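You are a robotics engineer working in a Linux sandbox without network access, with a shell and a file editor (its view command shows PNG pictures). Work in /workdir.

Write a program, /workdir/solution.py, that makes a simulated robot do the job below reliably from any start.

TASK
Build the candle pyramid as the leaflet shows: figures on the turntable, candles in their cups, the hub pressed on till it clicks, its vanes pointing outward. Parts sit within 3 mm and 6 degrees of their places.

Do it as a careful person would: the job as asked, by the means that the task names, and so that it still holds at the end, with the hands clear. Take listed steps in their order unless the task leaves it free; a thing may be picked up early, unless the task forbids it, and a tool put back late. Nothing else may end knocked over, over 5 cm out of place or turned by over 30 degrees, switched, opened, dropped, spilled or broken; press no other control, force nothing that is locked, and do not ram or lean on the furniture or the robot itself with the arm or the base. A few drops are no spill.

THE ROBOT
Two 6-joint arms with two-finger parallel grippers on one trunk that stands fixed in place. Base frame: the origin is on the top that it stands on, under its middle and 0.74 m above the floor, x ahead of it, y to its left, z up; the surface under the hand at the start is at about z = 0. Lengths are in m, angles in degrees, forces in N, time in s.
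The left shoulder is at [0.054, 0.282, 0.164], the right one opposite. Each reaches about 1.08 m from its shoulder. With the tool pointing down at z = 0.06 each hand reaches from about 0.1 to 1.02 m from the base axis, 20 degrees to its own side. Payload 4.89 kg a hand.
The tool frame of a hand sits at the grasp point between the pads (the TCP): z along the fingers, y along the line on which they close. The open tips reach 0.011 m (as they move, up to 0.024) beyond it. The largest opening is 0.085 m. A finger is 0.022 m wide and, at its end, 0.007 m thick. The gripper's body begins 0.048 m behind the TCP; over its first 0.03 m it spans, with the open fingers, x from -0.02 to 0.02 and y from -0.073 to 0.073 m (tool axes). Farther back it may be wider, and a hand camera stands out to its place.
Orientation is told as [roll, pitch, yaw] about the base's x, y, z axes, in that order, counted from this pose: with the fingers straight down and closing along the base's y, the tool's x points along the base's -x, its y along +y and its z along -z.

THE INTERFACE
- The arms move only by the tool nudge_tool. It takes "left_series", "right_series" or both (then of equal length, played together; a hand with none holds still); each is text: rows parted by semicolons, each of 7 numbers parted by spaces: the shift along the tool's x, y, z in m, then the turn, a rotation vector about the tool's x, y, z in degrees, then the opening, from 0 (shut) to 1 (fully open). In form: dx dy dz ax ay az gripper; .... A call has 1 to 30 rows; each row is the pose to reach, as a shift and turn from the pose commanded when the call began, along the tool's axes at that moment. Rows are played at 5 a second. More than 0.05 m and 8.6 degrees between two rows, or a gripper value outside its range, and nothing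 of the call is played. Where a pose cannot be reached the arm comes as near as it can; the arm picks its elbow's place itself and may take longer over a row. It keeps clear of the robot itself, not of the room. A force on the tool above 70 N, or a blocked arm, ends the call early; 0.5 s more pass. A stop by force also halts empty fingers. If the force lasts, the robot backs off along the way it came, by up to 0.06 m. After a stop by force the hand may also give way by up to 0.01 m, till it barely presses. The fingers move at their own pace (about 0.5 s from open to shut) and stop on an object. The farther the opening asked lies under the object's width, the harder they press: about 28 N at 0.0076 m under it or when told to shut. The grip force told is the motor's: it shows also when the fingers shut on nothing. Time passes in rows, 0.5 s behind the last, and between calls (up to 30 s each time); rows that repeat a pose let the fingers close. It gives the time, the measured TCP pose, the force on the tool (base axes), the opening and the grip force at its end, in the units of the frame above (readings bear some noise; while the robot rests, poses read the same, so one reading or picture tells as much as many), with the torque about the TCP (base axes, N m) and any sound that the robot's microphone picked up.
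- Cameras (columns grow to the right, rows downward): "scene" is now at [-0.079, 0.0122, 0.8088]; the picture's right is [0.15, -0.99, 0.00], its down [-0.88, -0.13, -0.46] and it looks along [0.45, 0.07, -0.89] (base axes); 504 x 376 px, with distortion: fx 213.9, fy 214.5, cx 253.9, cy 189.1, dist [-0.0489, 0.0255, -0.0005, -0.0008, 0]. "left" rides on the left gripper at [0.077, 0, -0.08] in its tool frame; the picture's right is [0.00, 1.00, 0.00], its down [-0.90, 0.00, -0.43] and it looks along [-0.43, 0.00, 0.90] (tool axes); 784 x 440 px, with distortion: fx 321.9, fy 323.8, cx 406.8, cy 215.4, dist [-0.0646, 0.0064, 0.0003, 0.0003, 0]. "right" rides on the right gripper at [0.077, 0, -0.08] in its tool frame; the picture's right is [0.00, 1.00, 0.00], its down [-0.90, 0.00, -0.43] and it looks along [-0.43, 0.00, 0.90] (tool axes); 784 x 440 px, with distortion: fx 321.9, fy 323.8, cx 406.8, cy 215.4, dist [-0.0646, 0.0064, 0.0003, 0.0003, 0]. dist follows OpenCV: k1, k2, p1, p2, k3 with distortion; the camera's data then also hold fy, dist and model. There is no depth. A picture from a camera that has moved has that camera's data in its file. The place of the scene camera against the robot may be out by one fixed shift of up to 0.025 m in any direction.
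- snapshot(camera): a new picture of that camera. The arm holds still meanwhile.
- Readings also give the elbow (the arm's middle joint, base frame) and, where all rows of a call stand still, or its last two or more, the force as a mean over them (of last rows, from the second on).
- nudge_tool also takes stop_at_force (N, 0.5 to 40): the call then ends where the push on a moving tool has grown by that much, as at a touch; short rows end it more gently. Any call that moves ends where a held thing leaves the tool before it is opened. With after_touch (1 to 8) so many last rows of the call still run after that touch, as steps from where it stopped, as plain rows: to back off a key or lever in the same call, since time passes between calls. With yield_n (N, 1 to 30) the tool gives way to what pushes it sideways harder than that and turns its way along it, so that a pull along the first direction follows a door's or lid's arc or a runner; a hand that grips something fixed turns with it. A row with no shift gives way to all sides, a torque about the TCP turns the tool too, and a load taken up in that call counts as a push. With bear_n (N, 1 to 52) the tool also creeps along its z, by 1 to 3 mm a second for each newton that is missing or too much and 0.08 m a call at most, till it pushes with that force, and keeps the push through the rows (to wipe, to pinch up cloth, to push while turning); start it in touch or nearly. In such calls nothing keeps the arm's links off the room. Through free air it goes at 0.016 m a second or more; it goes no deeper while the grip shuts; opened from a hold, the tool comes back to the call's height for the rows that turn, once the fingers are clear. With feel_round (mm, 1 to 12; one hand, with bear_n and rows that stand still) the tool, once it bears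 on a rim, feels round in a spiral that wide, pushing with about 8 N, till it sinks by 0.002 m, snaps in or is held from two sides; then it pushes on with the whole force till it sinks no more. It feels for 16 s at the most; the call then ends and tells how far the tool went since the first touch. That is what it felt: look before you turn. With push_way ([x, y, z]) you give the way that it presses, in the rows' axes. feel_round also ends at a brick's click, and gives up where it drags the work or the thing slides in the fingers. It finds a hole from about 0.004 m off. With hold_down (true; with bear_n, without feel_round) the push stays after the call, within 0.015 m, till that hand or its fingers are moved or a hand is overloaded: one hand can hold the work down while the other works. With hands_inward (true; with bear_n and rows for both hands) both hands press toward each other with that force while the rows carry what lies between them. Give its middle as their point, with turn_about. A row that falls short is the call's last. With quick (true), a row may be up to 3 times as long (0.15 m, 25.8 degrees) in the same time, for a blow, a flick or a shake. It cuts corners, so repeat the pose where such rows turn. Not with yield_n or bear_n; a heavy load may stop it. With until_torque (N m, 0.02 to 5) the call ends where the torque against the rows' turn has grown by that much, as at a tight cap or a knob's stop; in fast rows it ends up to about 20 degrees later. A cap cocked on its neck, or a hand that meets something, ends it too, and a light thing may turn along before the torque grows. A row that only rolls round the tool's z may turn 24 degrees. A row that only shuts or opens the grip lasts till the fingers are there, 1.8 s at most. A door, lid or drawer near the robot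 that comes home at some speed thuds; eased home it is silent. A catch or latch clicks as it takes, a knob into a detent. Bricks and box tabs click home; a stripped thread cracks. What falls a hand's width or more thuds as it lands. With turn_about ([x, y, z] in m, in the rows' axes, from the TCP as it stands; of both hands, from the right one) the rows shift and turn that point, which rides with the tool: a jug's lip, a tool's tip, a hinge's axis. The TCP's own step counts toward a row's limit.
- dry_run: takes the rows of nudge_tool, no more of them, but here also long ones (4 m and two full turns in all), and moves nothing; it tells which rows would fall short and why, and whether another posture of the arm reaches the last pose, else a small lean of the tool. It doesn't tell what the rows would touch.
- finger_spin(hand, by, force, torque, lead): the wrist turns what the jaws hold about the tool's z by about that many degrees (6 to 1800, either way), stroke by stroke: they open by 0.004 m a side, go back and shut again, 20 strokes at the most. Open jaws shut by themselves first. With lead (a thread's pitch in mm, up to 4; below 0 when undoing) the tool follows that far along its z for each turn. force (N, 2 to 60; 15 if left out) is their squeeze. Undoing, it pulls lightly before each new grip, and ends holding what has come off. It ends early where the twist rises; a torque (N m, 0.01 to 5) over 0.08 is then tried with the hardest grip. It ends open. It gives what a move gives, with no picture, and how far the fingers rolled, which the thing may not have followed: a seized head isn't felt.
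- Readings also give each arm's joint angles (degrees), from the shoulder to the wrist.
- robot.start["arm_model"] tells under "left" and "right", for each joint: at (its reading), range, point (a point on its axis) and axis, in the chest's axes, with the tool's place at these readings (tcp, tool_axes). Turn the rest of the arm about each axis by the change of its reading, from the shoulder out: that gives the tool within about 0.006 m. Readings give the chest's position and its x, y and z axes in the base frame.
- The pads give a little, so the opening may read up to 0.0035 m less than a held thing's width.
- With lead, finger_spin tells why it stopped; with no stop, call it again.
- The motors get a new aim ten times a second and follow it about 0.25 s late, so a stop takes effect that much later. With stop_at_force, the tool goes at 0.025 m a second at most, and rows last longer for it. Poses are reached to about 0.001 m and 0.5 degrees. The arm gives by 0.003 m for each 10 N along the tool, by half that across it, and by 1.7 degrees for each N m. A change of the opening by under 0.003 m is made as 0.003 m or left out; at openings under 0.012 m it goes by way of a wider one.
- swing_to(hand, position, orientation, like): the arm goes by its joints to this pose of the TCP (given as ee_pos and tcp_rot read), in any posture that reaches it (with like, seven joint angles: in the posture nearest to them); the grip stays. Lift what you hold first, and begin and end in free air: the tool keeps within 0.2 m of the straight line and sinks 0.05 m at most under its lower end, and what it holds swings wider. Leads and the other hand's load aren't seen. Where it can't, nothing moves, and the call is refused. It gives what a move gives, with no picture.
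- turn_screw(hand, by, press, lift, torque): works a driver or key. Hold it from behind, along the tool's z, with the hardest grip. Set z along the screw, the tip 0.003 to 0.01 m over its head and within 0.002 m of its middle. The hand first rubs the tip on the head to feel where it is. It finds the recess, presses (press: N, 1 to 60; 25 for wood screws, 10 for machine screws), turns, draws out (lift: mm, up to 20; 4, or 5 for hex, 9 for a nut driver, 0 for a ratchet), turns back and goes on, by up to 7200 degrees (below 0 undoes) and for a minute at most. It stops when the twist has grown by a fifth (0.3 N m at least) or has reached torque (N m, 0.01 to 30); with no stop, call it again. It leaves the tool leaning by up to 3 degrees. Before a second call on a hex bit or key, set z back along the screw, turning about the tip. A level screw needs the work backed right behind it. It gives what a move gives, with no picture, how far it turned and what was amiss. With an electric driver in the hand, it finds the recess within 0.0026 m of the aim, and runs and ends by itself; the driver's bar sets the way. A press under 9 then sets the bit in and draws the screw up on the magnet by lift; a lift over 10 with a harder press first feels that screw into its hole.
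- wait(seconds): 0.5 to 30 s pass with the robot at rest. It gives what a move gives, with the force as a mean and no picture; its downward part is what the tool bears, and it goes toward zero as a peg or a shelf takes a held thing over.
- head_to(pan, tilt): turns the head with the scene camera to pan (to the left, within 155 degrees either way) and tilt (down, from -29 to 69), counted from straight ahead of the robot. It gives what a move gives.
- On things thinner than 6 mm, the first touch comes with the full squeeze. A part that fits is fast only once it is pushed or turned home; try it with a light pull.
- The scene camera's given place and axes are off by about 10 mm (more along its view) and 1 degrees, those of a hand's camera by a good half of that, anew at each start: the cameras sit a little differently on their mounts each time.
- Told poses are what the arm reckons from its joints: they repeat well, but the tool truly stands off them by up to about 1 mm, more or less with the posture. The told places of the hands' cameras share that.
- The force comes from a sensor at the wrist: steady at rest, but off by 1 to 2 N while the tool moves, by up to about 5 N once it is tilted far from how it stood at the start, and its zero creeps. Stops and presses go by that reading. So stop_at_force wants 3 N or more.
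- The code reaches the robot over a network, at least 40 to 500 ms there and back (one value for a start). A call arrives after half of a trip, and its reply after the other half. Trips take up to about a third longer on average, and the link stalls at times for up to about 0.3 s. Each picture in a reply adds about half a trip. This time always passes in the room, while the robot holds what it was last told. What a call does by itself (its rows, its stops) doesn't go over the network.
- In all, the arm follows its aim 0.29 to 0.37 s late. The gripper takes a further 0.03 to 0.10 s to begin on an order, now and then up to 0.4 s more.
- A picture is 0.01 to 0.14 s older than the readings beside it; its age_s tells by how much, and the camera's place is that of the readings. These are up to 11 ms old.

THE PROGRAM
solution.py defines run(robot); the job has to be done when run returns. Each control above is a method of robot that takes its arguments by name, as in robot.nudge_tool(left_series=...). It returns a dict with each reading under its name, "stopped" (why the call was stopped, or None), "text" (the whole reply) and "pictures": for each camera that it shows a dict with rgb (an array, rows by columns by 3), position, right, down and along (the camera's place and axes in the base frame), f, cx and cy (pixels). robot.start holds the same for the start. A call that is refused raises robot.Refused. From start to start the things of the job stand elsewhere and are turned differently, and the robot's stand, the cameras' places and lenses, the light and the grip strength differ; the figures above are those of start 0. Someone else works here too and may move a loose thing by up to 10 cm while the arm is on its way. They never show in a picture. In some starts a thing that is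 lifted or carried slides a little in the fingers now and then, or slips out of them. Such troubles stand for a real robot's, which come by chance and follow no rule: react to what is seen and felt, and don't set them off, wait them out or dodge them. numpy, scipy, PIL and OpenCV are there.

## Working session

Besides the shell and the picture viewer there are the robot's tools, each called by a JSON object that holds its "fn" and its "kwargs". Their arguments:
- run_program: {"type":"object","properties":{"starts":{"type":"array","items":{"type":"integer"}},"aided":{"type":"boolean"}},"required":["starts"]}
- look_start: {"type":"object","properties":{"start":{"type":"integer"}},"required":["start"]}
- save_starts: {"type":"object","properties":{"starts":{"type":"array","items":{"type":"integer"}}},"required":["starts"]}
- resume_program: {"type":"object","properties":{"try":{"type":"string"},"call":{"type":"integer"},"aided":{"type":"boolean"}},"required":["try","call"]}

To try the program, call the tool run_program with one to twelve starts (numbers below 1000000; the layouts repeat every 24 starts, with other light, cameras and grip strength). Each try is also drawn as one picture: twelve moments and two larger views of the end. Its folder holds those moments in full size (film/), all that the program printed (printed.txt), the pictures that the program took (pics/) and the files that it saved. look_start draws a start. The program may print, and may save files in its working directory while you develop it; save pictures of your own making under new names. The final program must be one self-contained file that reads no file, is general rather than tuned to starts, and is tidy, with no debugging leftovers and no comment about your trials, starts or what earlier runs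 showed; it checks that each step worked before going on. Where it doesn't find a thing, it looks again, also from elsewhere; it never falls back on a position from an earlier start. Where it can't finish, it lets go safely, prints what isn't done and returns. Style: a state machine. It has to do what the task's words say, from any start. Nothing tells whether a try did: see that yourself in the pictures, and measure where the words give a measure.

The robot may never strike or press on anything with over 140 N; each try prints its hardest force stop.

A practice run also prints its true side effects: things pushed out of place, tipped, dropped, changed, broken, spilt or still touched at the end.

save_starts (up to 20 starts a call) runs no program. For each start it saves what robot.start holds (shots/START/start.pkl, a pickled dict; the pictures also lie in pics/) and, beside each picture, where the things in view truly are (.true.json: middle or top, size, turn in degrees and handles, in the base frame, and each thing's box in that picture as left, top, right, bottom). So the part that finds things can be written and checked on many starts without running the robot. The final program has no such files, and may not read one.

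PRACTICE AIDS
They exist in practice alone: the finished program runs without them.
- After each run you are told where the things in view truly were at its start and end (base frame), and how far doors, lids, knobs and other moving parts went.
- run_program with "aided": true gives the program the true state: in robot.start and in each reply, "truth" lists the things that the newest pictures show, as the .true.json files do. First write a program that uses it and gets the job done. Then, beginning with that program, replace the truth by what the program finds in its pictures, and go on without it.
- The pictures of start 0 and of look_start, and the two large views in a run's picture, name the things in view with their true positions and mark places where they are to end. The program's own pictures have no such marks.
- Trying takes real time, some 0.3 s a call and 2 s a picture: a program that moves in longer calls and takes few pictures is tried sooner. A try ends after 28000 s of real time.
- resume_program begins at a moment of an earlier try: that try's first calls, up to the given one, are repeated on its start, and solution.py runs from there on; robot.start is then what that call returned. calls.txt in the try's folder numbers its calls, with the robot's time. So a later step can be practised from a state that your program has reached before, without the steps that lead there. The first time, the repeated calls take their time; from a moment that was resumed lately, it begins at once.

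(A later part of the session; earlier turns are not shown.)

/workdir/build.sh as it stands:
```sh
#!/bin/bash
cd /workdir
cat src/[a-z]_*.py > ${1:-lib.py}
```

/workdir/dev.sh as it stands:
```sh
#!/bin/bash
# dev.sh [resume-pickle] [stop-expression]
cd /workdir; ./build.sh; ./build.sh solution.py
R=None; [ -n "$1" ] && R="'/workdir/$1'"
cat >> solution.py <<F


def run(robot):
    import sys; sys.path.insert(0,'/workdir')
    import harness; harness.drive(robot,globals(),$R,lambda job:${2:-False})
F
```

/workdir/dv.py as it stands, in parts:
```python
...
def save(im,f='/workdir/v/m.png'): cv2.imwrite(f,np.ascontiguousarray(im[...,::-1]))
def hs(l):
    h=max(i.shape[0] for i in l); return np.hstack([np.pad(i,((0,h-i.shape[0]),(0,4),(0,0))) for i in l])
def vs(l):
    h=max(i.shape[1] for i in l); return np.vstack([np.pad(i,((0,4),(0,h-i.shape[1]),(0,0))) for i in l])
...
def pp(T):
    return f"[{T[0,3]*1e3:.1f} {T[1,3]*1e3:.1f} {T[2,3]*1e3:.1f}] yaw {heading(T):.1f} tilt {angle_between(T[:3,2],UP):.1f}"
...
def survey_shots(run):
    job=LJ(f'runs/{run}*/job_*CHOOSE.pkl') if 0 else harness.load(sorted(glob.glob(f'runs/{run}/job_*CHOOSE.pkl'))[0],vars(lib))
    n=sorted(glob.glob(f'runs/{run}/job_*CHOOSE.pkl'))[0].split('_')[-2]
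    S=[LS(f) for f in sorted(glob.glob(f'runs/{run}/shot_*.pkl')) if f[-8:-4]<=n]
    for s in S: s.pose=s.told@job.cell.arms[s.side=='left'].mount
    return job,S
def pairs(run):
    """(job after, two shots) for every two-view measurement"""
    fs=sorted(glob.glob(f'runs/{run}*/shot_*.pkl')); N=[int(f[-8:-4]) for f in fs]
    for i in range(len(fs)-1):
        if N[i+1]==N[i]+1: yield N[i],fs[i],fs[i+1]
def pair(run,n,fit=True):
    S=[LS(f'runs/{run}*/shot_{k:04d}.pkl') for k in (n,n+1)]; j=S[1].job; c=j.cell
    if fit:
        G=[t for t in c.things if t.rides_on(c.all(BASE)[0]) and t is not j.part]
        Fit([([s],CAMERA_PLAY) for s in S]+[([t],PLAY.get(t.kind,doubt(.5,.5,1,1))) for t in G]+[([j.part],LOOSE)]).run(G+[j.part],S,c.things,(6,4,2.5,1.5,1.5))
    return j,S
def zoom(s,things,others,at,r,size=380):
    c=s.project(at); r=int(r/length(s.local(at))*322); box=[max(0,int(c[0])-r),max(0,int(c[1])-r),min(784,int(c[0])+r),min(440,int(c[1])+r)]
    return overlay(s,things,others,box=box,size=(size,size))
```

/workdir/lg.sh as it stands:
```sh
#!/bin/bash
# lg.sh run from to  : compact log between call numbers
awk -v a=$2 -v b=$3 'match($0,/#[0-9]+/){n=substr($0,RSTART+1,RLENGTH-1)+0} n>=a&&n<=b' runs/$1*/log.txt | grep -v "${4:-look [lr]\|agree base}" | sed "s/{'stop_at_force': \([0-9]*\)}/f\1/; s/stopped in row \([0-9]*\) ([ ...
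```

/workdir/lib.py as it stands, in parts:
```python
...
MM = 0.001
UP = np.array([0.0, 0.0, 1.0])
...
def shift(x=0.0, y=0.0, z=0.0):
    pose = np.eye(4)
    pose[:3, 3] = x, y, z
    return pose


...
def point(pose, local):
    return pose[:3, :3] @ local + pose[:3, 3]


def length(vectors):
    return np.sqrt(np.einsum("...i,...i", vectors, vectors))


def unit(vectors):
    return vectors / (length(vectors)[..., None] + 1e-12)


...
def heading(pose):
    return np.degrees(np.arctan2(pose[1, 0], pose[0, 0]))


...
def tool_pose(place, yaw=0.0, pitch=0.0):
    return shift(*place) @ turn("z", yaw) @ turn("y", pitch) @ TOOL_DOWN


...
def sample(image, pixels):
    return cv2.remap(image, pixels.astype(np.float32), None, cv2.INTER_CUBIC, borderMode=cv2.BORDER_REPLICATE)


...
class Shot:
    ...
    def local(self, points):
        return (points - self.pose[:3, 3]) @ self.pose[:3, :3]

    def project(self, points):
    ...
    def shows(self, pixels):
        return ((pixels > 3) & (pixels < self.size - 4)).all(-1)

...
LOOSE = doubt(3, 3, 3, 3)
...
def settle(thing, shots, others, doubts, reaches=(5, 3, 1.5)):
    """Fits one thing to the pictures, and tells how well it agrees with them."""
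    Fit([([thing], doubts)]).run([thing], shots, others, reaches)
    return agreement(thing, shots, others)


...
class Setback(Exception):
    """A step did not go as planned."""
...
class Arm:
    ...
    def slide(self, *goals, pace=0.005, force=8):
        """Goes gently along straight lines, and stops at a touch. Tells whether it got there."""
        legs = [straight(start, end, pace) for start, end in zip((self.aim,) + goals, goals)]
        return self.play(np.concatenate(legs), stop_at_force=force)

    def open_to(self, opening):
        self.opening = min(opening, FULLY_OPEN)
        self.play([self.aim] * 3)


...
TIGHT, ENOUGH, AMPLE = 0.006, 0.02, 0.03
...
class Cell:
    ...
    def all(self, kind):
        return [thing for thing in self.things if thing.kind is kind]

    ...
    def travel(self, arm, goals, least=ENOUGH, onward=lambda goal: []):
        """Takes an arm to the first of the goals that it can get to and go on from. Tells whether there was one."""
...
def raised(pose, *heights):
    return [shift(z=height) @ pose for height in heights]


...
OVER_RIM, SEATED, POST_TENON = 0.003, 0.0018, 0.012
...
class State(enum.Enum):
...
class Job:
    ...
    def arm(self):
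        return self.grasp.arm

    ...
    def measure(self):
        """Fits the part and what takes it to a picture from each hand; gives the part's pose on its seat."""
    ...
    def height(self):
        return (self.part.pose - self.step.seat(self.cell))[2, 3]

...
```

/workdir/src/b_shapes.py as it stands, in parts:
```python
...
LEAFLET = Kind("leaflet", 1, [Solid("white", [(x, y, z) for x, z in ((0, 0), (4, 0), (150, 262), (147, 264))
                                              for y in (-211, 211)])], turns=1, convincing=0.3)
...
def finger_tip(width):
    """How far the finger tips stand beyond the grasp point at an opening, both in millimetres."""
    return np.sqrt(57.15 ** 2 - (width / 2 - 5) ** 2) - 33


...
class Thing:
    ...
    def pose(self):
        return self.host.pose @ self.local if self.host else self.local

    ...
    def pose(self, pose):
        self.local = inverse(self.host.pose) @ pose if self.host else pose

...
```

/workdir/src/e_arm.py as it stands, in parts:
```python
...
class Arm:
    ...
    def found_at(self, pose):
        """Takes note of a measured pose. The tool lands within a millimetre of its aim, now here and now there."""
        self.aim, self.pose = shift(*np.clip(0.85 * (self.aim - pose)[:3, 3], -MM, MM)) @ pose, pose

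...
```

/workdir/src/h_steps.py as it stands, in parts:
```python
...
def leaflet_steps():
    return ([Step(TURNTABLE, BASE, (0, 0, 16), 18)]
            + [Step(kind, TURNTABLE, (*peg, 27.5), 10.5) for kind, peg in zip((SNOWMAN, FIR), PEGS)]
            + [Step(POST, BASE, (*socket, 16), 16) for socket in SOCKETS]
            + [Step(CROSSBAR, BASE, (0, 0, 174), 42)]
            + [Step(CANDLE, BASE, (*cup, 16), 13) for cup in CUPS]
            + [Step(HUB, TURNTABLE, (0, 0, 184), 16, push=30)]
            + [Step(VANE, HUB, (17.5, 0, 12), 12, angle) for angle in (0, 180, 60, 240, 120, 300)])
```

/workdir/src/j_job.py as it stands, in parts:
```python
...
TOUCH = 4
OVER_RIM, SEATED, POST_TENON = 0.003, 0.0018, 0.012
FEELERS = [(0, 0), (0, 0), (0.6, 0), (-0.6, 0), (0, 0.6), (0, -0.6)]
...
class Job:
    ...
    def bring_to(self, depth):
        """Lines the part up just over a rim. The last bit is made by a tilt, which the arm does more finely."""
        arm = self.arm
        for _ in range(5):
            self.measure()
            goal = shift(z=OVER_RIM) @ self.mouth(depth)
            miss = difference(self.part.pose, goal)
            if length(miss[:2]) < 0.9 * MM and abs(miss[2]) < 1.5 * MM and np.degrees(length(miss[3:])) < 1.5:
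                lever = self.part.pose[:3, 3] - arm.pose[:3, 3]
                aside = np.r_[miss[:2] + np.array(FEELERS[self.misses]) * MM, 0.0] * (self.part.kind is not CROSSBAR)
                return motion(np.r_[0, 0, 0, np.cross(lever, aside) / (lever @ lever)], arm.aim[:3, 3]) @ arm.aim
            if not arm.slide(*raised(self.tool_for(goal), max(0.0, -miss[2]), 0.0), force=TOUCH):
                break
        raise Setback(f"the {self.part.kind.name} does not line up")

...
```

```bash
cd /workdir && ls runs/016_start13 | grep -v "shot_\|job_"; ls runs/016_start13/film; ls v | head -50; ./lg.sh 016 400 470 "agree base"
```

```text
calls.txt
d
film
film.png
log.txt
pics
printed.txt
solution.py
00_0s.png
01_31s.png
02_73s.png
03_118s.png
04_156s.png
05_195s.png
06_278s.png
07_346s.png
08_435s.png
09_544s.png
10_754s.png
11_879s.png
a.png
b.png
c.png
cal13.pkl
cal14.pkl
cal20.pkl
cal5.pkl
cal7.pkl
cal9.pkl
m.png
m2.png
o1.txt
scenes0.png
scenes1.png
scenes2.png
scenes3.png
w13.pkl
w14.pkl
w20.pkl
w5.pkl
w7.pkl
w9.pkl
#400 l 10r f8 t789.8 [0.3626, 0.3177, 0.106] F [0.3, -0.5, -1.9] w 0.0137   
CARRY #400 candle real 642 cpu 93
#402 l 30r  t796.8 [0.4143, 0.0173, 0.1513] F [0.3, 1.2, 0.6] w 0.0137   
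#403 l 10r  t799.5 [0.3983, -0.027, 0.1144] F [0.0, 0.5, 1.9] w 0.0137   
#405 r 20r  t804.8 [0.3927, -0.1527, 0.132] F [-0.6, -0.3, -2.2] w 0.0848   
LINE_UP #405 candle real 655 cpu 93
#406 look r [393.0 -153.2 132.2] yaw -90.3 tilt 39.8 off aim [-0.6  0.   0.3]
#407 look l [398.5 -27.2 114.1] yaw -9.5 tilt 30.0 off aim [-0.   0.7  1.5]
agree candle 0.77 [392.8 -26.4 55.4] yaw 109.5 tilt 0.6
off seat [-0.87  0.64 39.48] [-0.6  0.1  0. ] change [-0.7 -0.1  0.4] [ 0.2 -0.   1.2]
#408 l 8r f4 t807.6 [0.3988, -0.0281, 0.0919] F [0.2, 0.5, 1.8] w 0.0137   
#409 look r [393.0 -153.2 132.2] yaw -90.3 tilt 39.8 off aim [-0.5  0.   0.2]
#410 look l [399.0 -28.3 91.8] yaw -9.1 tilt 29.8 off aim [-0.3  0.2  1.2]
agree candle 0.72 [393.5 -26.2 33.1] yaw 110.1 tilt 0.8
off seat [-0.12  0.69 17.19] [0.8 0.1 0. ] change [-0.1 -0.5  0.1] [ 0.3 -0.4 -0.9]
INSERT #410 candle real 661 cpu 94
#411 l 24r f4 t813.4 [0.399, -0.028, 0.0743] F [-0.4, 0.7, 2.5] w 0.0137 FSTOP 23 
#412 look r [393.0 -153.2 132.2] yaw -90.3 tilt 39.8 off aim [-0.4  0.   0.2]
#413 look l [399.4 -28.0 74.2] yaw -9.4 tilt 29.6 off aim [ 0.3  0.2 -0.2]
agree candle 0.64 [394.1 -26.9 15.3] yaw 110.7 tilt 0.8
off seat [ 0.48 -0.01 -0.62] [-0.5 -0.7 -0. ] change [0.2 0.4 0.1] [-0.9  0.8 -0.2]
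RELEASE #413 candle real 668 cpu 94
#414 l 5r  t815.8 [0.3991, -0.028, 0.0743] F [-0.3, 0.4, 1.8] w 0.0224   
#415 l 16r f8 t819.7 [0.4328, -0.0335, 0.1356] F [-0.7, 0.7, 0.9] w 0.0224   
#416 look r [393.0 -153.2 132.2] yaw -90.3 tilt 39.8 off aim [-0.4  0.   0.2]
#417 look l [433.2 -33.8 135.4] yaw -9.3 tilt 29.6 off aim [-0.   0.1  0.1]
agree candle 0.87 [394.2 -26.5 15.1] yaw 109.8 tilt 0.4
off seat [ 0.67  0.2  -0.84] [0.4 0.1 0. ] change [ 0.2 -0.2 -0.2] [ 0.7 -0.9 -0.9]
CHOOSE #417 candle real 674 cpu 95
APPROACH #417 hub real 674 cpu 95
#419 r 20r  t825.0 [0.4493, -0.349, 0.5801] F [-0.2, 0.8, 0.0] w 0.0852   
#421 l 30r  t831.9 [0.4506, 0.3505, 0.5792] F [0.5, 0.1, -0.8] w 0.0224   
#422 l 2r  t833.0 [0.4506, 0.3504, 0.5792] F [0.4, 0.4, -0.9] w 0.0224   
#423 r 5r  t835.0 [0.4494, -0.3489, 0.5801] F [-0.1, 0.5, -0.2] w 0.0728   
#425 r 23r  t840.5 [0.0942, -0.2159, 0.0954] F [0.4, 0.8, 0.5] w 0.0728   
GRIP #425 hub real 683 cpu 95
#426 look r [94.6 -217.0 95.1] yaw 83.1 tilt 15.1 off aim [-0.3 -0.6  0. ]
agree hub 0.94 [92.6 -237.8 0.1] yaw 68.4 tilt 0.4
#427 r 16r f8 t844.5 [0.0931, -0.234, 0.0281] F [0.3, 0.6, 0.8] w 0.0728   
#428 look r [93.0 -235.0 27.8] yaw 83.1 tilt 15.1 off aim [ 0.  -0.5 -0.2]
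agree hub 0.93 [92.7 -236.7 0.4] yaw 67.6 tilt 0.2
#429 r 4r f8 t846.2 [0.0923, -0.2334, 0.028] F [0.4, 1.2, 1.1] w 0.0728   
#430 r 5r  t848.1 [0.0924, -0.2333, 0.0288] F [0.2, 0.6, 0.9] w 0.0528   
#431 r 11r f8 t851.0 [0.0926, -0.2329, 0.0688] F [0.0, 0.9, 0.0] w 0.0528   
CARRY #431 hub real 692 cpu 95
#433 r 30r  t858.0 [0.2672, -0.0306, 0.2662] F [0.1, 0.8, -0.2] w 0.0528   
#434 r 15r  t861.7 [0.335, 0.0255, 0.2685] F [0.0, 0.5, 0.2] w 0.0528   
#435 l 5r  t864.2 [0.4507, 0.3503, 0.5791] F [0.3, 0.5, -0.9] w 0.0852   
#437 l 16r  t868.3 [0.2708, 0.1331, 0.3162] F [2.1, 1.4, -0.8] w 0.0852   
LINE_UP #437 hub real 706 cpu 96
#438 look r [335.2 24.9 268.4] yaw -0.2 tilt 14.5 off aim [-1.4  1.7 -0.3]
#439 look l [271.3 133.0 315.9] yaw 120.1 tilt 39.7 off aim [1.  0.5 0.1]
agree turntable 0.87 [334.1 22.7 15.7] yaw -73.8 tilt 0.1
agree hub 0.92 [331.7 24.9 240.2] yaw -14.9 tilt 0.6
off seat [-2.59  2.53 40.44] [-0.2 -0.6 -1.1] change [-0.4 -0.2  0.4] [ 0.2  0.1 -0.2]
#440 r 8r f4 t871.1 [0.3368, 0.0238, 0.2468] F [0.1, 0.9, -0.2] w 0.0528   
#441 look r [337.4 23.0 246.9] yaw 0.9 tilt 15.1 off aim [-0.7  0.7  0. ]
#442 look l [271.3 132.9 315.9] yaw 120.1 tilt 39.7 off aim [0.8 0.4 0.1]
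agree turntable 0.86 [334.3 22.4 15.6] yaw -75.0 tilt 0.1
agree hub 0.93 [333.6 23.0 218.6] yaw -13.9 tilt 0.2
off seat [-0.97  0.88 18.95] [0.1 0.  1. ] change [-0.  -0.   0.1] [-0. -0. -0.]
#443 r 4r f4 t873.2 [0.3368, 0.0237, 0.2467] F [0.0, 0.5, -0.1] w 0.0528   
#444 look r [337.2 23.0 246.6] yaw -0.1 tilt 15.1 off aim [-1.2  1.  -0.3]
#445 look l [271.3 133.0 315.9] yaw 120.1 tilt 39.7 off aim [0.7 0.4 0.1]
agree turntable 0.86 [334.3 22.3 15.6] yaw -76.6 tilt 0.2
agree hub 0.92 [333.6 23.0 218.5] yaw -14.9 tilt 0.2
off seat [-1.13  1.   18.94] [ 0.1 -0.1  1.6] change [ 0.1  0.1 -0.3] [-0.  0.  0.]
#446 r 4r f4 t875.3 [0.3374, 0.0227, 0.2467] F [-0.3, 0.7, -0.1] w 0.0528   
#447 look r [337.2 22.1 246.7] yaw -1.7 tilt 15.6 off aim [-1.2  0.1  0.1]
#448 look l [271.3 132.9 315.9] yaw 120.1 tilt 39.7 off aim [0.6 0.3 0.1]
agree turntable 0.88 [334.1 22.3 15.6] yaw -77.5 tilt 0.2
agree hub 0.92 [333.6 22.0 218.4] yaw -16.4 tilt 0.6
off seat [-0.94  0.12 18.78] [-0.1  0.4  1. ] change [0.4 0.1 0.2] [-0.  0. -0.]
#449 r 4r f4 t877.4 [0.3373, 0.0226, 0.2467] F [0.0, 0.8, -0.4] w 0.0528   
#450 look r [337.5 21.9 246.4] yaw -2.6 tilt 15.2 off aim [-0.4  0.1 -0.5]
#451 look l [271.3 132.9 315.9] yaw 120.1 tilt 39.7 off aim [0.5 0.3 0.1]
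agree turntable 0.86 [334.2 22.3 15.6] yaw -78.0 tilt 0.2
agree hub 0.92 [333.9 22.1 218.3] yaw -17.5 tilt 0.2
off seat [-0.88  0.28 18.7 ] [ 0.  -0.1  0.6] change [-0.4 -0.  -0.1] [0. 0. 0.]
#452 r 4r f4 t879.5 [0.3373, 0.0225, 0.2465] F [0.1, 0.3, -0.3] w 0.0528   
PRINT LINE_UP: the hub does not line up
RECOVER #452 hub real 724 cpu 98
FINISH #452 hub real 724 cpu 98
PRINT Not in place: hub, vane, vane, vane, vane, vane, vane.
```

View /workdir/start0/pics/000_scene.png

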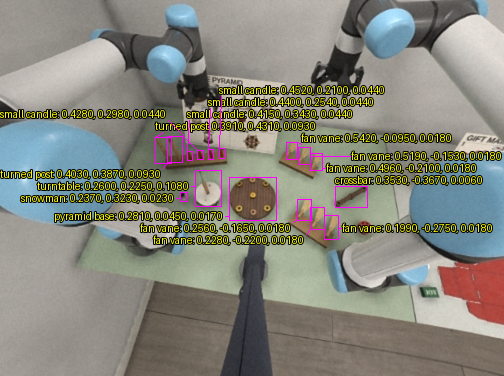

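```bash
cd /workdir && cat > t7.py <<'E'
from dv import *
j,S=pair('016',450)
job,SS=survey_shots('016_start13')
L=job.cell.all(LEAFLET)[0]
o=point(L.pose,np.array([0.0735,0,0.131])); ay=unit(L.pose[:3,:3]@np.array([147,0,264.])); ax=-L.pose[:3,1]
best=sorted([s for s in SS if s.shows(s.project(o))],key=lambda s:length(s.local(o)))
def orth(s,o,ax,ay,w,h,res):
    X,Y=np.meshgrid(np.arange(-w,w,res),np.arange(h,-h,-res))
    return sample(s.rgb,s.project(o+X[...,None]*ax+Y[...,None]*ay))
save(vs([hs([s.rgb[::-1,::-1] for s in S]),hs([orth(s,o,ax,ay,.215,.155,.0006) for s in best[:2]])]))
E
python t7.py
```

```text
(no output)
```

View /workdir/v/m.png

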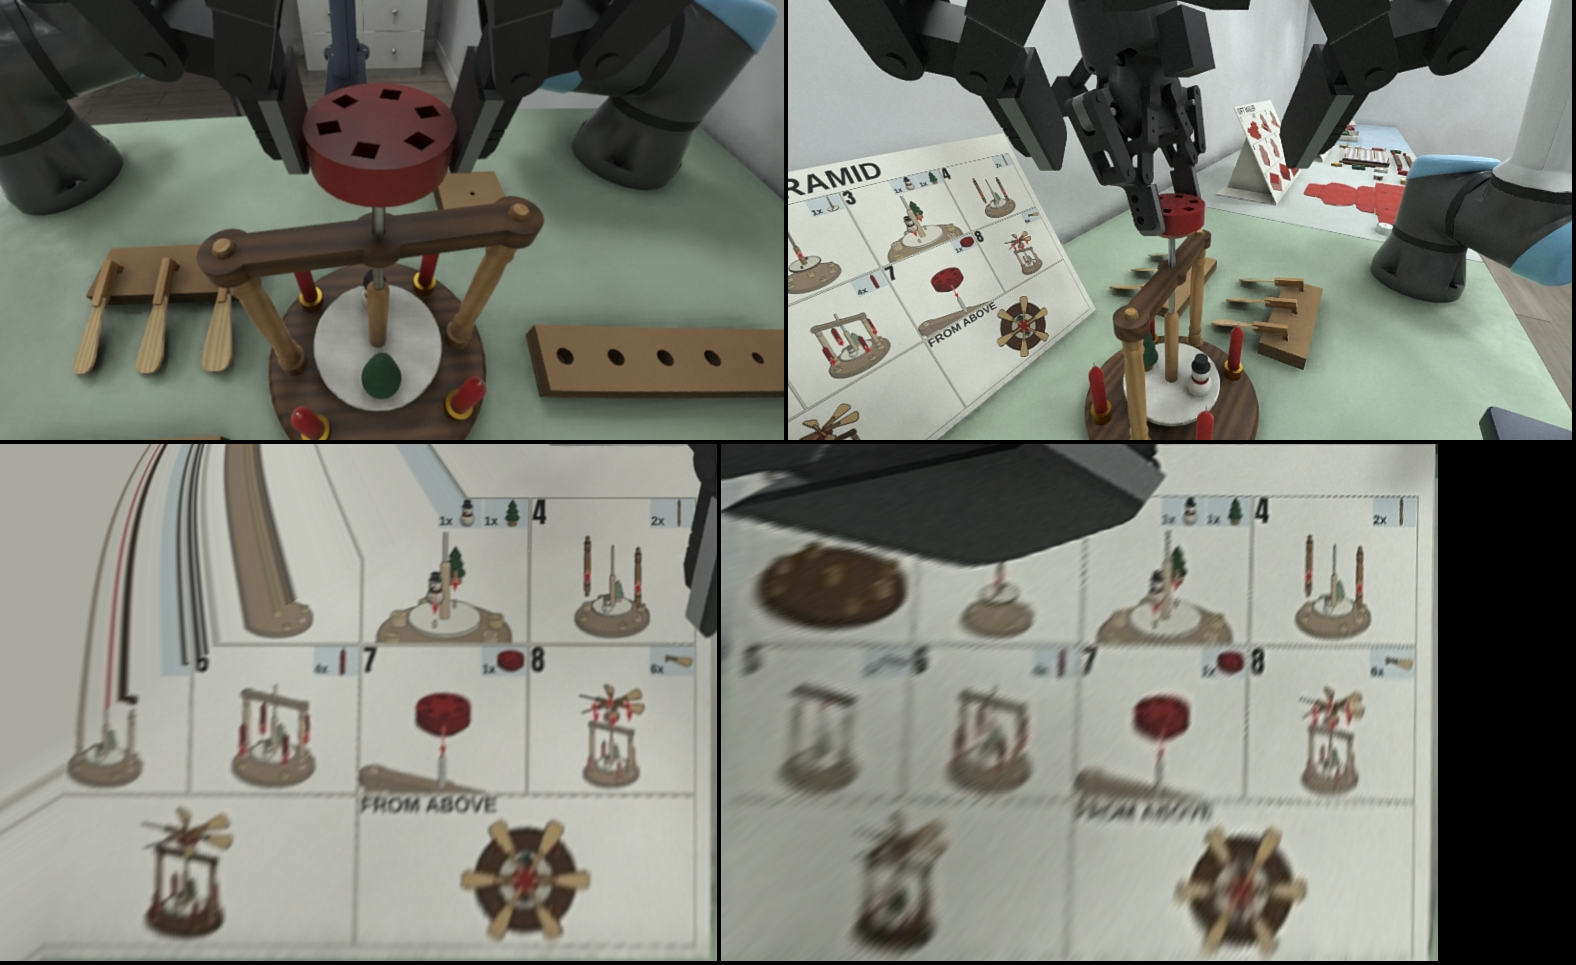

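```bash
cd /workdir && python - <<'E'
import re
def sub(f,a,b):
    s=open(f).read(); assert a in s,(f,a); open(f,'w').write(s.replace(a,b))
sub('src/e_arm.py','np.clip(0.85 * (self.aim - pose)[:3, 3], -MM, MM)','np.clip((self.aim - pose)[:3, 3], -0.25 * MM, 0.25 * MM)')
sub('src/h_steps.py','(0, 0, 174), 42','(0, 0, 170), 46')
sub('src/j_job.py','0.003, 0.0018, 0.012','0.003, 0.0018, 0.016')
sub('src/j_job.py','np.degrees(length(miss[3:])) < 1.5','np.degrees(length(miss[3:])) < 2.5')
E
cat > sub.py <<'E'
def sub(f,a,b):
    f='/workdir/src/'+[x for x in __import__('os').listdir('/workdir/src') if x.startswith(f+'_')][0] if len(f)==1 else f
    s=open(f).read(); assert s.count(a)==1,(f,a,s.count(a)); open(f,'w').write(s.replace(a,b))
E
./dev.sh runs/016_start13/job_0437_LINE_UP.pkl "job.state.name=='CHOOSE'"
```

```text
(no output)
```

{"fn": "resume_program", "kwargs": {"try": "016_start13", "call": 437, "aided": true}}

```text
start 13: the program ran to its end; ended at 882 s after 9 calls; force stops 0; side effects: cp hub is still touched; picture: runs/017_start13/film.png
truly, at the start (base frame, m): pyramid base middle [0.335, 0.022, 0.017], turned -85.0 degrees; turntable middle [0.051, 0.18, 0.093], turned -97.0 degrees; turned fir middle [0.461, 0.169, 0.028], turned -164.0 degrees; snowman middle [0.166, 0.335, 0.023], turned 124.0 degrees; turned post middle [0.38, 0.412, 0.093], turned -97.0 degrees; turned post middle [0.374, 0.367, 0.093], turned -97.0 degrees; small candle middle [0.369, 0.321, 0.044], turned -97.0 degrees; small candle middle [0.363, 0.275, 0.044], turned -97.0 degrees; small candle middle [0.358, 0.23, 0.044], turned -97.0 degrees; small candle middle [0.353, 0.184, 0.044], turned -97.0 degrees; crossbar middle [0.456, -0.317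, 0.006], turned -1.0 degrees; fan vane middle [0.29, -0.123, 0.018], turned 0.0 degrees; fan vane middle [0.29, -0.185, 0.018], turned 0.0 degrees; fan vane middle [0.29, -0.247, 0.018], turned 0.0 degrees; fan vane middle [0.475, -0.121, 0.018], turned 1.0 degrees; fan vane middle [0.477, -0.183, 0.018], turned 1.0 degrees
truly, at the end (base frame, m): pyramid base middle [0.333, 0.023, 0.017], turned -84.0 degrees; turntable middle [0.334, 0.023, 0.116], turned 91.0 degrees; turned fir middle [0.367, 0.024, 0.071], turned -52.0 degrees; snowman middle [0.301, 0.022, 0.066], turned -33.0 degrees; turned post middle [0.341, -0.049, 0.101], turned -81.0 degrees; turned post middle [0.327, 0.095, 0.101], turned 151.0 degrees; small candle middle [0.394, -0.027, 0.052], turned 36.0 degrees; small candle middle [0.284, -0.038, 0.052], turned -125.0 degrees; small candle middle [0.383, 0.083, 0.052], turned -9.0 degrees; small candle middle [0.273, 0.072, 0.052], turned 17.0 degrees; crossbar middle [0.334, 0.023, 0.176], turned 96.0 degrees; fan vane middle [0.29, -0.123, 0.018], turned 0.0 degrees; fan vane middle [0.29, -0.185, 0.018], turned 0.0 degrees; fan vane middle [0.29, -0.247, 0.018], turned 0.0 degrees; fan vane middle [0.475, -0.121, 0.018], turned 1.0 degrees; fan vane middle [0.477, -0.183, 0.018], turned 1.0 degrees
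INSERT: the hub is not where it should be
Not in place: hub, vane, vane, vane, vane, vane, vane.
done 10 calls 446 real 20 cpu 2
```

```bash
cd /workdir && ./lg.sh 017 400 470 "agree base"; cat > t7.py <<'E'
from dv import *
P=list(pairs('017'))
j,S=pair('017',P[-1][0],False)
save(vs([hs([s.rgb[::-1,::-1] for s in S]),hs([zoom(s,[j.part],j.cell.things,j.part.middle,.05,600) for s in S])]))
E
python t7.py
```

```text
LINE_UP #437 hub real 0 cpu 1
#438 look r [335.0 24.9 268.4] yaw -0.2 tilt 14.5 off aim [-1.6  1.7 -0.2]
#439 look l [271.2 132.9 315.8] yaw 120.1 tilt 39.7 off aim [0.9 0.5 0. ]
agree turntable 0.88 [334.0 22.7 15.7] yaw -74.1 tilt 0.1
agree hub 0.93 [331.7 24.9 240.2] yaw -14.9 tilt 0.6
off seat [-2.61  2.54 40.46] [-0.2 -0.7 -0.9] change [-0.3 -0.2  0.4] [ 0.2  0.1 -0.2]
#440 r 8r f4 t871.5 [0.338, 0.0234, 0.2469] F [-0.4, 0.5, 0.1] w 0.0528   
#441 look r [338.1 22.7 247.0] yaw 0.7 tilt 15.4 off aim [0.1 0.4 0. ]
#442 look l [271.2 132.9 315.8] yaw 120.1 tilt 39.7 off aim [0.3 0.2 0. ]
agree turntable 0.86 [334.1 22.4 15.7] yaw -74.6 tilt 0.2
agree hub 0.92 [334.3 22.7 218.7] yaw -14.0 tilt 0.4
off seat [-0.33  0.61 19.08] [-0.1  0.2  0.6] change [-0. -0.  0.] [ 0. -0. -0.]
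INSERT #442 hub real 7 cpu 2
#443 r 28r f4 t876.5 [0.3381, 0.0226, 0.234] F [0.0, 0.9, 1.0] w 0.0528 FSTOP 19 
#444 r 24r f30 t882.1 [0.339, 0.0239, 0.2211] F [0.4, 0.4, 17.9] w 0.0524   
#445 look r [339.4 23.3 220.8] yaw 0.6 tilt 14.7 off aim [1.3 0.9 7.6]
#446 look l [271.1 132.9 315.8] yaw 120.1 tilt 39.7 off aim [0.2 0.3 0. ]
agree turntable 0.89 [334.1 22.4 15.6] yaw -75.5 tilt 0.4
agree hub 0.15 [335.0 22.6 190.9] yaw -14.8 tilt 2.5
PRINT INSERT: the hub is not where it should be
RECOVER #446 hub real 20 cpu 2
FINISH #446 hub real 20 cpu 2
PRINT Not in place: hub, vane, vane, vane, vane, vane, vane.
```

View /workdir/v/m.png

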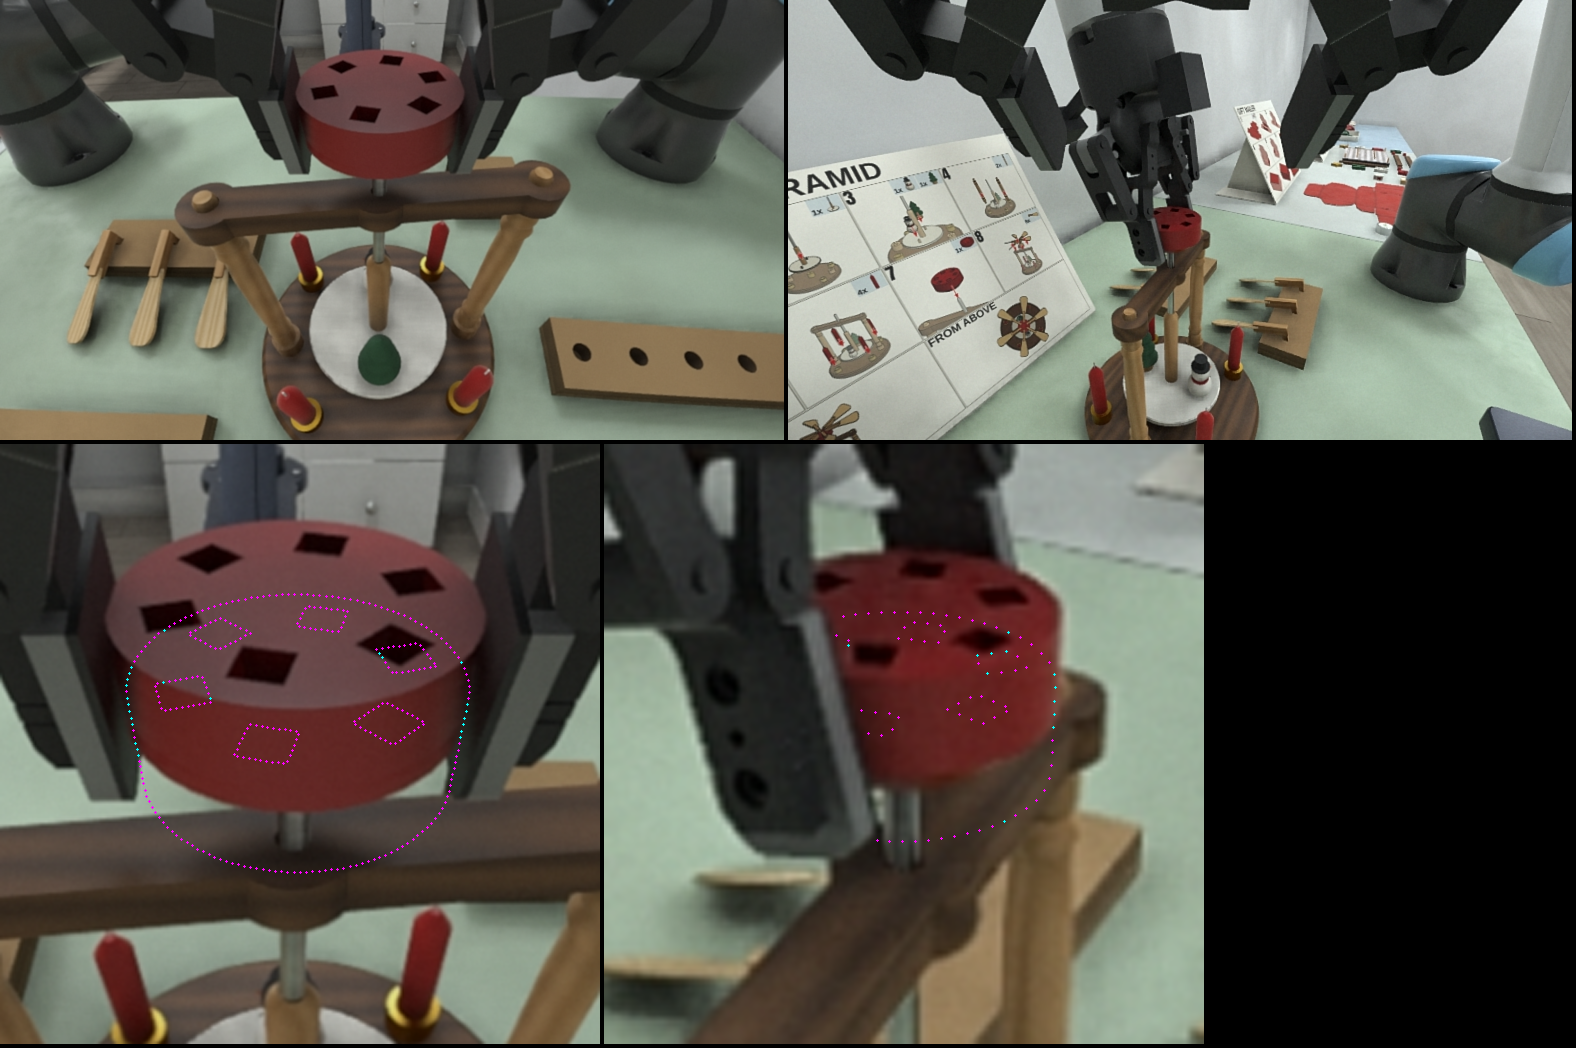

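```bash
cd /workdir && cat > t7.py <<'E'
from dv import *
P=list(pairs('017'))
j,S=pair('017',P[-1][0],False)
print(j.arm.reply['text']); print(j.arm.reply.keys())
j.part.pose=shift(z=.009)@j.part.pose
print(settle(j.part,S,j.cell.things,LOOSE,(8,6,4,2,1.5)),pp(j.part.pose))
E
python t7.py; tail -12 runs/017_start13/calls.txt | cut -c1-300
```

```text
t: 882.1
left_ee_pos: [0.2707, 0.133, 0.3161]
left_tcp_rot: [-0.4, -39.8, -59.9]
left_contact_force: [2.1, 1.7, -0.7]
left_mean force: [2.14, 1.58, -0.7]
left_moment: [-0.3, 0.12, -0.33]
left_grip_width: 0.0852
left_gripper_force: 0.1
left_joint angles: [7.2, -50.6, 0.0, 137.1, 113.1, 59.2, -45.3]
left_elbow: [-0.2669, 0.4539, 0.4339]
right_ee_pos: [0.339, 0.0239, 0.2211]
right_tcp_rot: [0.6, -14.7, -179.4]
right_contact_force: [0.4, 0.4, 17.9]
right_mean force: [0.37, 0.49, 17.64]
right_moment: [-0.06, 0.09, 0.01]
right_grip_width: 0.0524
right_gripper_force: 26.2
right_joint angles: [38.9, 9.6, 0.0, 96.3, 93.9, 81.4, -142.6]
right_elbow: [0.1109, -0.37, 0.5831]
right joints allow a turn about the tool's z of: [310.0, -30.0]
chest position: [-0.0002, -0.0001, 0.164]
chest axes: [[1.0, 0.0, 0.0002], [0.0, 1.0, 0.0], [-0.0002, 0.0, 1.0]]
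dict_keys(['stopped', 'text', 't', 'left_ee_pos', 'left_tcp_rot', 'left_contact_force', 'left_mean force', 'left_moment', 'left_grip_width', 'left_gripper_force', 'left_joint angles', 'left_elbow', 'right_ee_pos', 'right_tcp_rot', 'right_contact_force', 'right_mean force', 'right_moment', 'right_grip_width', 'right_gripper_force', 'right_joint angles', 'right_elbow', "right joints allow a turn about the tool's z of", 'chest position', 'chest axes', 'truth', 'pictures'])
0.46851550992659585 [337.0 22.2 203.2] yaw -13.4 tilt 4.2
435 864.2 s nudge_tool
436 864.4 s dry_run
437 868.3 s nudge_tool
438 868.4 s snapshot
439 868.6 s snapshot
440 871.5 s nudge_tool
441 871.5 s snapshot
442 871.7 s snapshot
443 876.5 s nudge_tool
444 882.1 s nudge_tool
445 882.1 s snapshot
446 882.3 s snapshot
```

```bash
cd /workdir && python - <<'E'
from sub import sub
sub('j','''        if step.push or self.height() > SEATED:
            arm.slide(*raised(arm.aim, -self.height() - 0.015), pace=MM, force=step.push or 12)
''','''        if not step.push and self.height() > SEATED:
            arm.slide(*raised(arm.aim, -self.height() - 0.015), pace=MM, force=12)
''')
sub('j','''        self.measure()
        self.step.part = part
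        return State.CHOOSE
''','''        self.measure()
        self.step.part = part
        return State.PRESS if self.step.push else State.CHOOSE

    def press(self):
        cell, arm = self.cell, self.arm
        top = point(self.part.pose, self.part.kind.corners.max(0) * UP)
        touching = tool_pose(top + finger_tip(0) * MM * UP, heading(arm.pose) + 180)
        arm.open_to(0.0)
        if not cell.travel(arm, raised(touching, 0.015), TIGHT):
            raise Setback("there is no way to press")
        self.measure()
        arm.slide(*raised(touching, 0.004))
        arm.slide(*raised(touching, -0.022), pace=MM, force=self.step.push)
        print(arm.reply['text'][-500:])
        self.measure()
        arm.slide(*raised(touching, 0.04))
        self.measure()
        return State.CHOOSE
''')
sub('j','''    RECOVER = enum''','''    PRESS = enum.auto()
    RECOVER = enum''')
E
./dev.sh runs/017_start13/job_0442_INSERT.pkl "job.state.name=='CHOOSE'"
```

```text
(no output)
```

{"fn": "resume_program", "kwargs": {"try": "017_start13", "call": 442, "aided": true}}

```text
start 13: the program ran to its end; ended at 899 s after 19 calls; force stops 0; side effects: none; picture: runs/018_start13/film.png
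truly, at the start (base frame, m): pyramid base middle [0.335, 0.022, 0.017], turned -85.0 degrees; turntable middle [0.051, 0.18, 0.093], turned -97.0 degrees; turned fir middle [0.461, 0.169, 0.028], turned -164.0 degrees; snowman middle [0.166, 0.335, 0.023], turned 124.0 degrees; turned post middle [0.38, 0.412, 0.093], turned -97.0 degrees; turned post middle [0.374, 0.367, 0.093], turned -97.0 degrees; small candle middle [0.369, 0.321, 0.044], turned -97.0 degrees; small candle middle [0.363, 0.275, 0.044], turned -97.0 degrees; small candle middle [0.358, 0.23, 0.044], turned -97.0 degrees; small candle middle [0.353, 0.184, 0.044], turned -97.0 degrees; crossbar middle [0.456, -0.317, 0.006], turned -1.0 degrees; fan vane middle [0.29, -0.123, 0.018], turned 0.0 degrees; fan vane middle [0.29, -0.185, 0.018], turned 0.0 degrees; fan vane middle [0.29, -0.247, 0.018], turned 0.0 degrees; fan vane middle [0.475, -0.121, 0.018], turned 1.0 degrees; fan vane middle [0.477, -0.183, 0.018], turned 1.0 degrees
truly, at the end (base frame, m): pyramid base middle [0.333, 0.023, 0.017], turned -84.0 degrees; turntable middle [0.334, 0.023, 0.116], turned 91.0 degrees; turned fir middle [0.367, 0.023, 0.071], turned -52.0 degrees; snowman middle [0.301, 0.022, 0.066], turned -33.0 degrees; turned post middle [0.34, -0.049, 0.101], turned -81.0 degrees; turned post middle [0.326, 0.094, 0.101], turned 151.0 degrees; small candle middle [0.394, -0.027, 0.052], turned 36.0 degrees; small candle middle [0.284, -0.038, 0.052], turned -125.0 degrees; small candle middle [0.383, 0.083, 0.052], turned -9.0 degrees; small candle middle [0.273, 0.072, 0.052], turned 17.0 degrees; crossbar middle [0.333, 0.023, 0.176], turned 96.0 degrees; fan vane middle [0.29, -0.123, 0.018],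 turned 0.0 degrees; fan vane middle [0.29, -0.185, 0.018], turned 0.0 degrees; fan vane middle [0.29, -0.247, 0.018], turned 0.0 degrees; fan vane middle [0.475, -0.121, 0.018], turned 1.0 degrees; fan vane middle [0.477, -0.183, 0.018], turned 1.0 degrees
0.0]
right_grip_width: 0.0
right_gripper_force: 17.3
right_joint angles: [43.4, 3.0, 0.0, 101.0, 104.2, 90.2, -136.8]
right_elbow: [0.071, -0.4002, 0.5882]
right joints allow a turn about the tool's z of: [310.0, -30.0]
chest position: [-0.0002, -0.0001, 0.164]
chest axes: [[1.0, 0.0, 0.0], [0.0, 1.0, 0.0], [0.0, 0.0, 1.0]]
heard: snap
stopped in row 21 (right hand): the force on the tool changed by as much as was asked; the commanded pose now lies on the row's line, as far along as the tool got
done 11 calls 461 real 32 cpu 3
```

```bash
cd /workdir && ./lg.sh 018 400 470 "agree base"
```

```text
INSERT #442 hub real 0 cpu 0
#443 r 28r f4 t876.4 [0.3384, 0.0227, 0.2339] F [-0.1, 0.5, 0.9] w 0.0528 FSTOP 20 
#444 look r [338.4 22.1 234.0] yaw 0.2 tilt 14.9 off aim [ 0.3 -0.4 -0.1]
#445 look l [271.3 132.7 315.9] yaw 120.1 tilt 39.7 off aim [0.3 0.  0.1]
agree turntable 0.87 [334.2 22.3 15.7] yaw -75.5 tilt 0.1
agree hub 0.93 [334.9 21.9 205.9] yaw -14.6 tilt 0.2
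off seat [ 0.43 -0.1   6.2 ] [-0.2 -0.3  0.9] change [ 0.1  0.1 -0.1] [-0.  0.  0.]
RELEASE #445 hub real 9 cpu 1
#446 r 5r  t879.0 [0.3385, 0.0226, 0.2339] F [0.3, 1.0, 0.1] w 0.0616   
#447 r 16r f8 t882.9 [0.3564, 0.0234, 0.3016] F [-0.4, 0.9, -0.3] w 0.0616   
#448 look r [356.7 22.8 301.9] yaw 0.2 tilt 14.9 off aim [ 0.5 -0.1  0.1]
#449 look l [271.3 132.7 315.9] yaw 120.1 tilt 39.7 off aim [0.2 0.  0.1]
agree turntable 0.87 [334.3 22.3 15.7] yaw -75.3 tilt 0.1
agree hub 0.92 [335.0 21.7 205.6] yaw -14.4 tilt 0.2
off seat [ 0.48 -0.37  5.95] [-0.2 -0.2  0.9] change [ 0.3 -0.  -0.2] [-0.1 -0.  -0. ]
PRESS #449 hub real 15 cpu 1
#450 r 5r  t885.6 [0.3564, 0.0235, 0.3015] F [-0.1, 0.7, -0.2] w 0.0   
#452 r 9r  t888.3 [0.3344, 0.0223, 0.2681] F [-0.2, 0.6, -0.2] w 0.0   
#453 look r [334.6 21.6 268.0] yaw 0.2 tilt 0.3 off aim [-0.3 -0.1 -0.6]
#454 look l [271.3 132.7 315.9] yaw 120.1 tilt 39.7 off aim [0.3 0.  0.1]
agree turntable 0.88 [334.5 22.2 15.6] yaw -75.1 tilt 0.2
agree hub 0.92 [335.2 21.6 205.7] yaw -14.4 tilt 0.9
off seat [ 0.44 -0.21  6.12] [-0.2 -0.9  0.7] change [-0.2 -0.   0.2] [ 0.7 -0.1 -0.3]
#455 r 5r f8 t890.6 [0.3346, 0.0223, 0.2579] F [-0.2, 0.8, 0.2] w 0.0   
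#456 r 28r f30 t895.5 [0.3346, 0.0222, 0.2521] F [-0.1, 0.6, 1.5] w 0.0 FSTOP 21 {'heard': 'snap'} 
PRINT 0.0]
right_grip_width: 0.0
right_gripper_force: 17.3
right_joint angles: [43.4, 3.0, 0.0, 101.0, 104.2, 90.2, -136.8]
right_elbow: [0.071, -0.4002, 0.5882]
right joints allow a turn about the tool's z of: [310.0, -30.0]
chest position: [-0.0002, -0.0001, 0.164]
chest axes: [[1.0, 0.0, 0.0], [0.0, 1.0, 0.0], [0.0, 0.0, 1.0]]
heard: snap
FSTOP 21 
#457 look r [334.9 21.7 251.8] yaw 0.2 tilt 0.3 off aim [ 0.1 -0.3 -0.5]
#458 look l [271.3 132.7 315.9] yaw 120.1 tilt 39.7 off aim [0.2 0.  0.1]
agree turntable 0.89 [334.7 22.2 15.6] yaw -74.8 tilt 0.2
agree hub 0.89 [335.4 21.7 204.6] yaw -14.4 tilt 1.4
off seat [0.84 0.03 4.98] [-0.2 -1.3  0.4] change [-0.1  0.5 -1.1] [ 0.3 -0.2 -0.3]
#459 r 11r f8 t899.0 [0.3344, 0.0222, 0.2927] F [0.3, 0.5, -0.6] w 0.0   
#460 look r [334.7 21.8 292.6] yaw 0.2 tilt 0.1 off aim [-0.2  0.1 -1. ]
#461 look l [271.3 132.7 315.9] yaw 120.1 tilt 39.7 off aim [0.2 0.  0.1]
agree turntable 0.85 [334.8 22.3 15.7] yaw -75.1 tilt 0.1
agree hub 0.93 [335.2 22.2 204.4] yaw -14.4 tilt 0.7
off seat [0.49 0.17 4.75] [-0.4 -0.6  0.7] change [-0.2 -0.3 -0.2] [-0.7  0.1  0.3]
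CHOOSE #461 hub real 32 cpu 3
```

```bash
cd /workdir && python - <<'E'
from sub import sub
sub('h','(0, 0, 184), 16','(0, 0, 188.5), 11.5')
sub('j',"        print(arm.reply['text'][-500:])\n",'')
E
./dev.sh runs/018_start13/job_0461_CHOOSE.pkl
```

```text
(no output)
```

{"fn": "resume_program", "kwargs": {"try": "018_start13", "call": 461, "aided": true}}

```text
start 13: the program ran to its end; ended at 1249 s after 178 calls; force stops 0; side effects: none; picture: runs/019_start13/film.png
truly, at the start (base frame, m): pyramid base middle [0.335, 0.022, 0.017], turned -85.0 degrees; turntable middle [0.051, 0.18, 0.093], turned -97.0 degrees; turned fir middle [0.461, 0.169, 0.028], turned -164.0 degrees; snowman middle [0.166, 0.335, 0.023], turned 124.0 degrees; turned post middle [0.38, 0.412, 0.093], turned -97.0 degrees; turned post middle [0.374, 0.367, 0.093], turned -97.0 degrees; small candle middle [0.369, 0.321, 0.044], turned -97.0 degrees; small candle middle [0.363, 0.275, 0.044], turned -97.0 degrees; small candle middle [0.358, 0.23, 0.044], turned -97.0 degrees; small candle middle [0.353, 0.184, 0.044], turned -97.0 degrees; crossbar middle [0.456, -0.317, 0.006], turned -1.0 degrees; fan vane middle [0.29, -0.123, 0.018], turned 0.0 degrees; fan vane middle [0.29, -0.185, 0.018], turned 0.0 degrees; fan vane middle [0.29, -0.247, 0.018], turned 0.0 degrees; fan vane middle [0.475, -0.121, 0.018], turned 1.0 degrees; fan vane middle [0.477, -0.183, 0.018], turned 1.0 degrees
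truly, at the end (base frame, m): pyramid base middle [0.333, 0.023, 0.017], turned -84.0 degrees; turntable middle [0.333, 0.023, 0.116], turned 91.0 degrees; turned fir middle [0.366, 0.023, 0.071], turned -52.0 degrees; snowman middle [0.301, 0.022, 0.065], turned -33.0 degrees; turned post middle [0.34, -0.049, 0.101], turned -81.0 degrees; turned post middle [0.326, 0.094, 0.101], turned 151.0 degrees; small candle middle [0.394, -0.027, 0.052], turned 36.0 degrees; small candle middle [0.284, -0.038, 0.052], turned -125.0 degrees; small candle middle [0.383, 0.083, 0.052], turned -9.0 degrees; small candle middle [0.273, 0.072, 0.052], turned 17.0 degrees; crossbar middle [0.333, 0.023, 0.176], turned 96.0 degrees; fan vane middle [0.29, -0.123, 0.018], turned 0.0 degrees; fan vane middle [0.269, 0.04, 0.228], turned 165.0 degrees; fan vane middle [0.286, -0.024, 0.229], turned -135.0 degrees; fan vane middle [0.398, 0.007, 0.229], turned -15.0 degrees; fan vane middle [0.38, 0.071, 0.228], turned 45.0 degrees
APPROACH: there is no way to take the vane
APPROACH: there is no way to take the vane
APPROACH: there is no way to take the vane
APPROACH: there is no way to take the vane
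APPROACH: there is no way to take the vane
APPROACH: there is no way to take the vane
Not in place: vane.
done 16 calls 639 real 310 cpu 24
```

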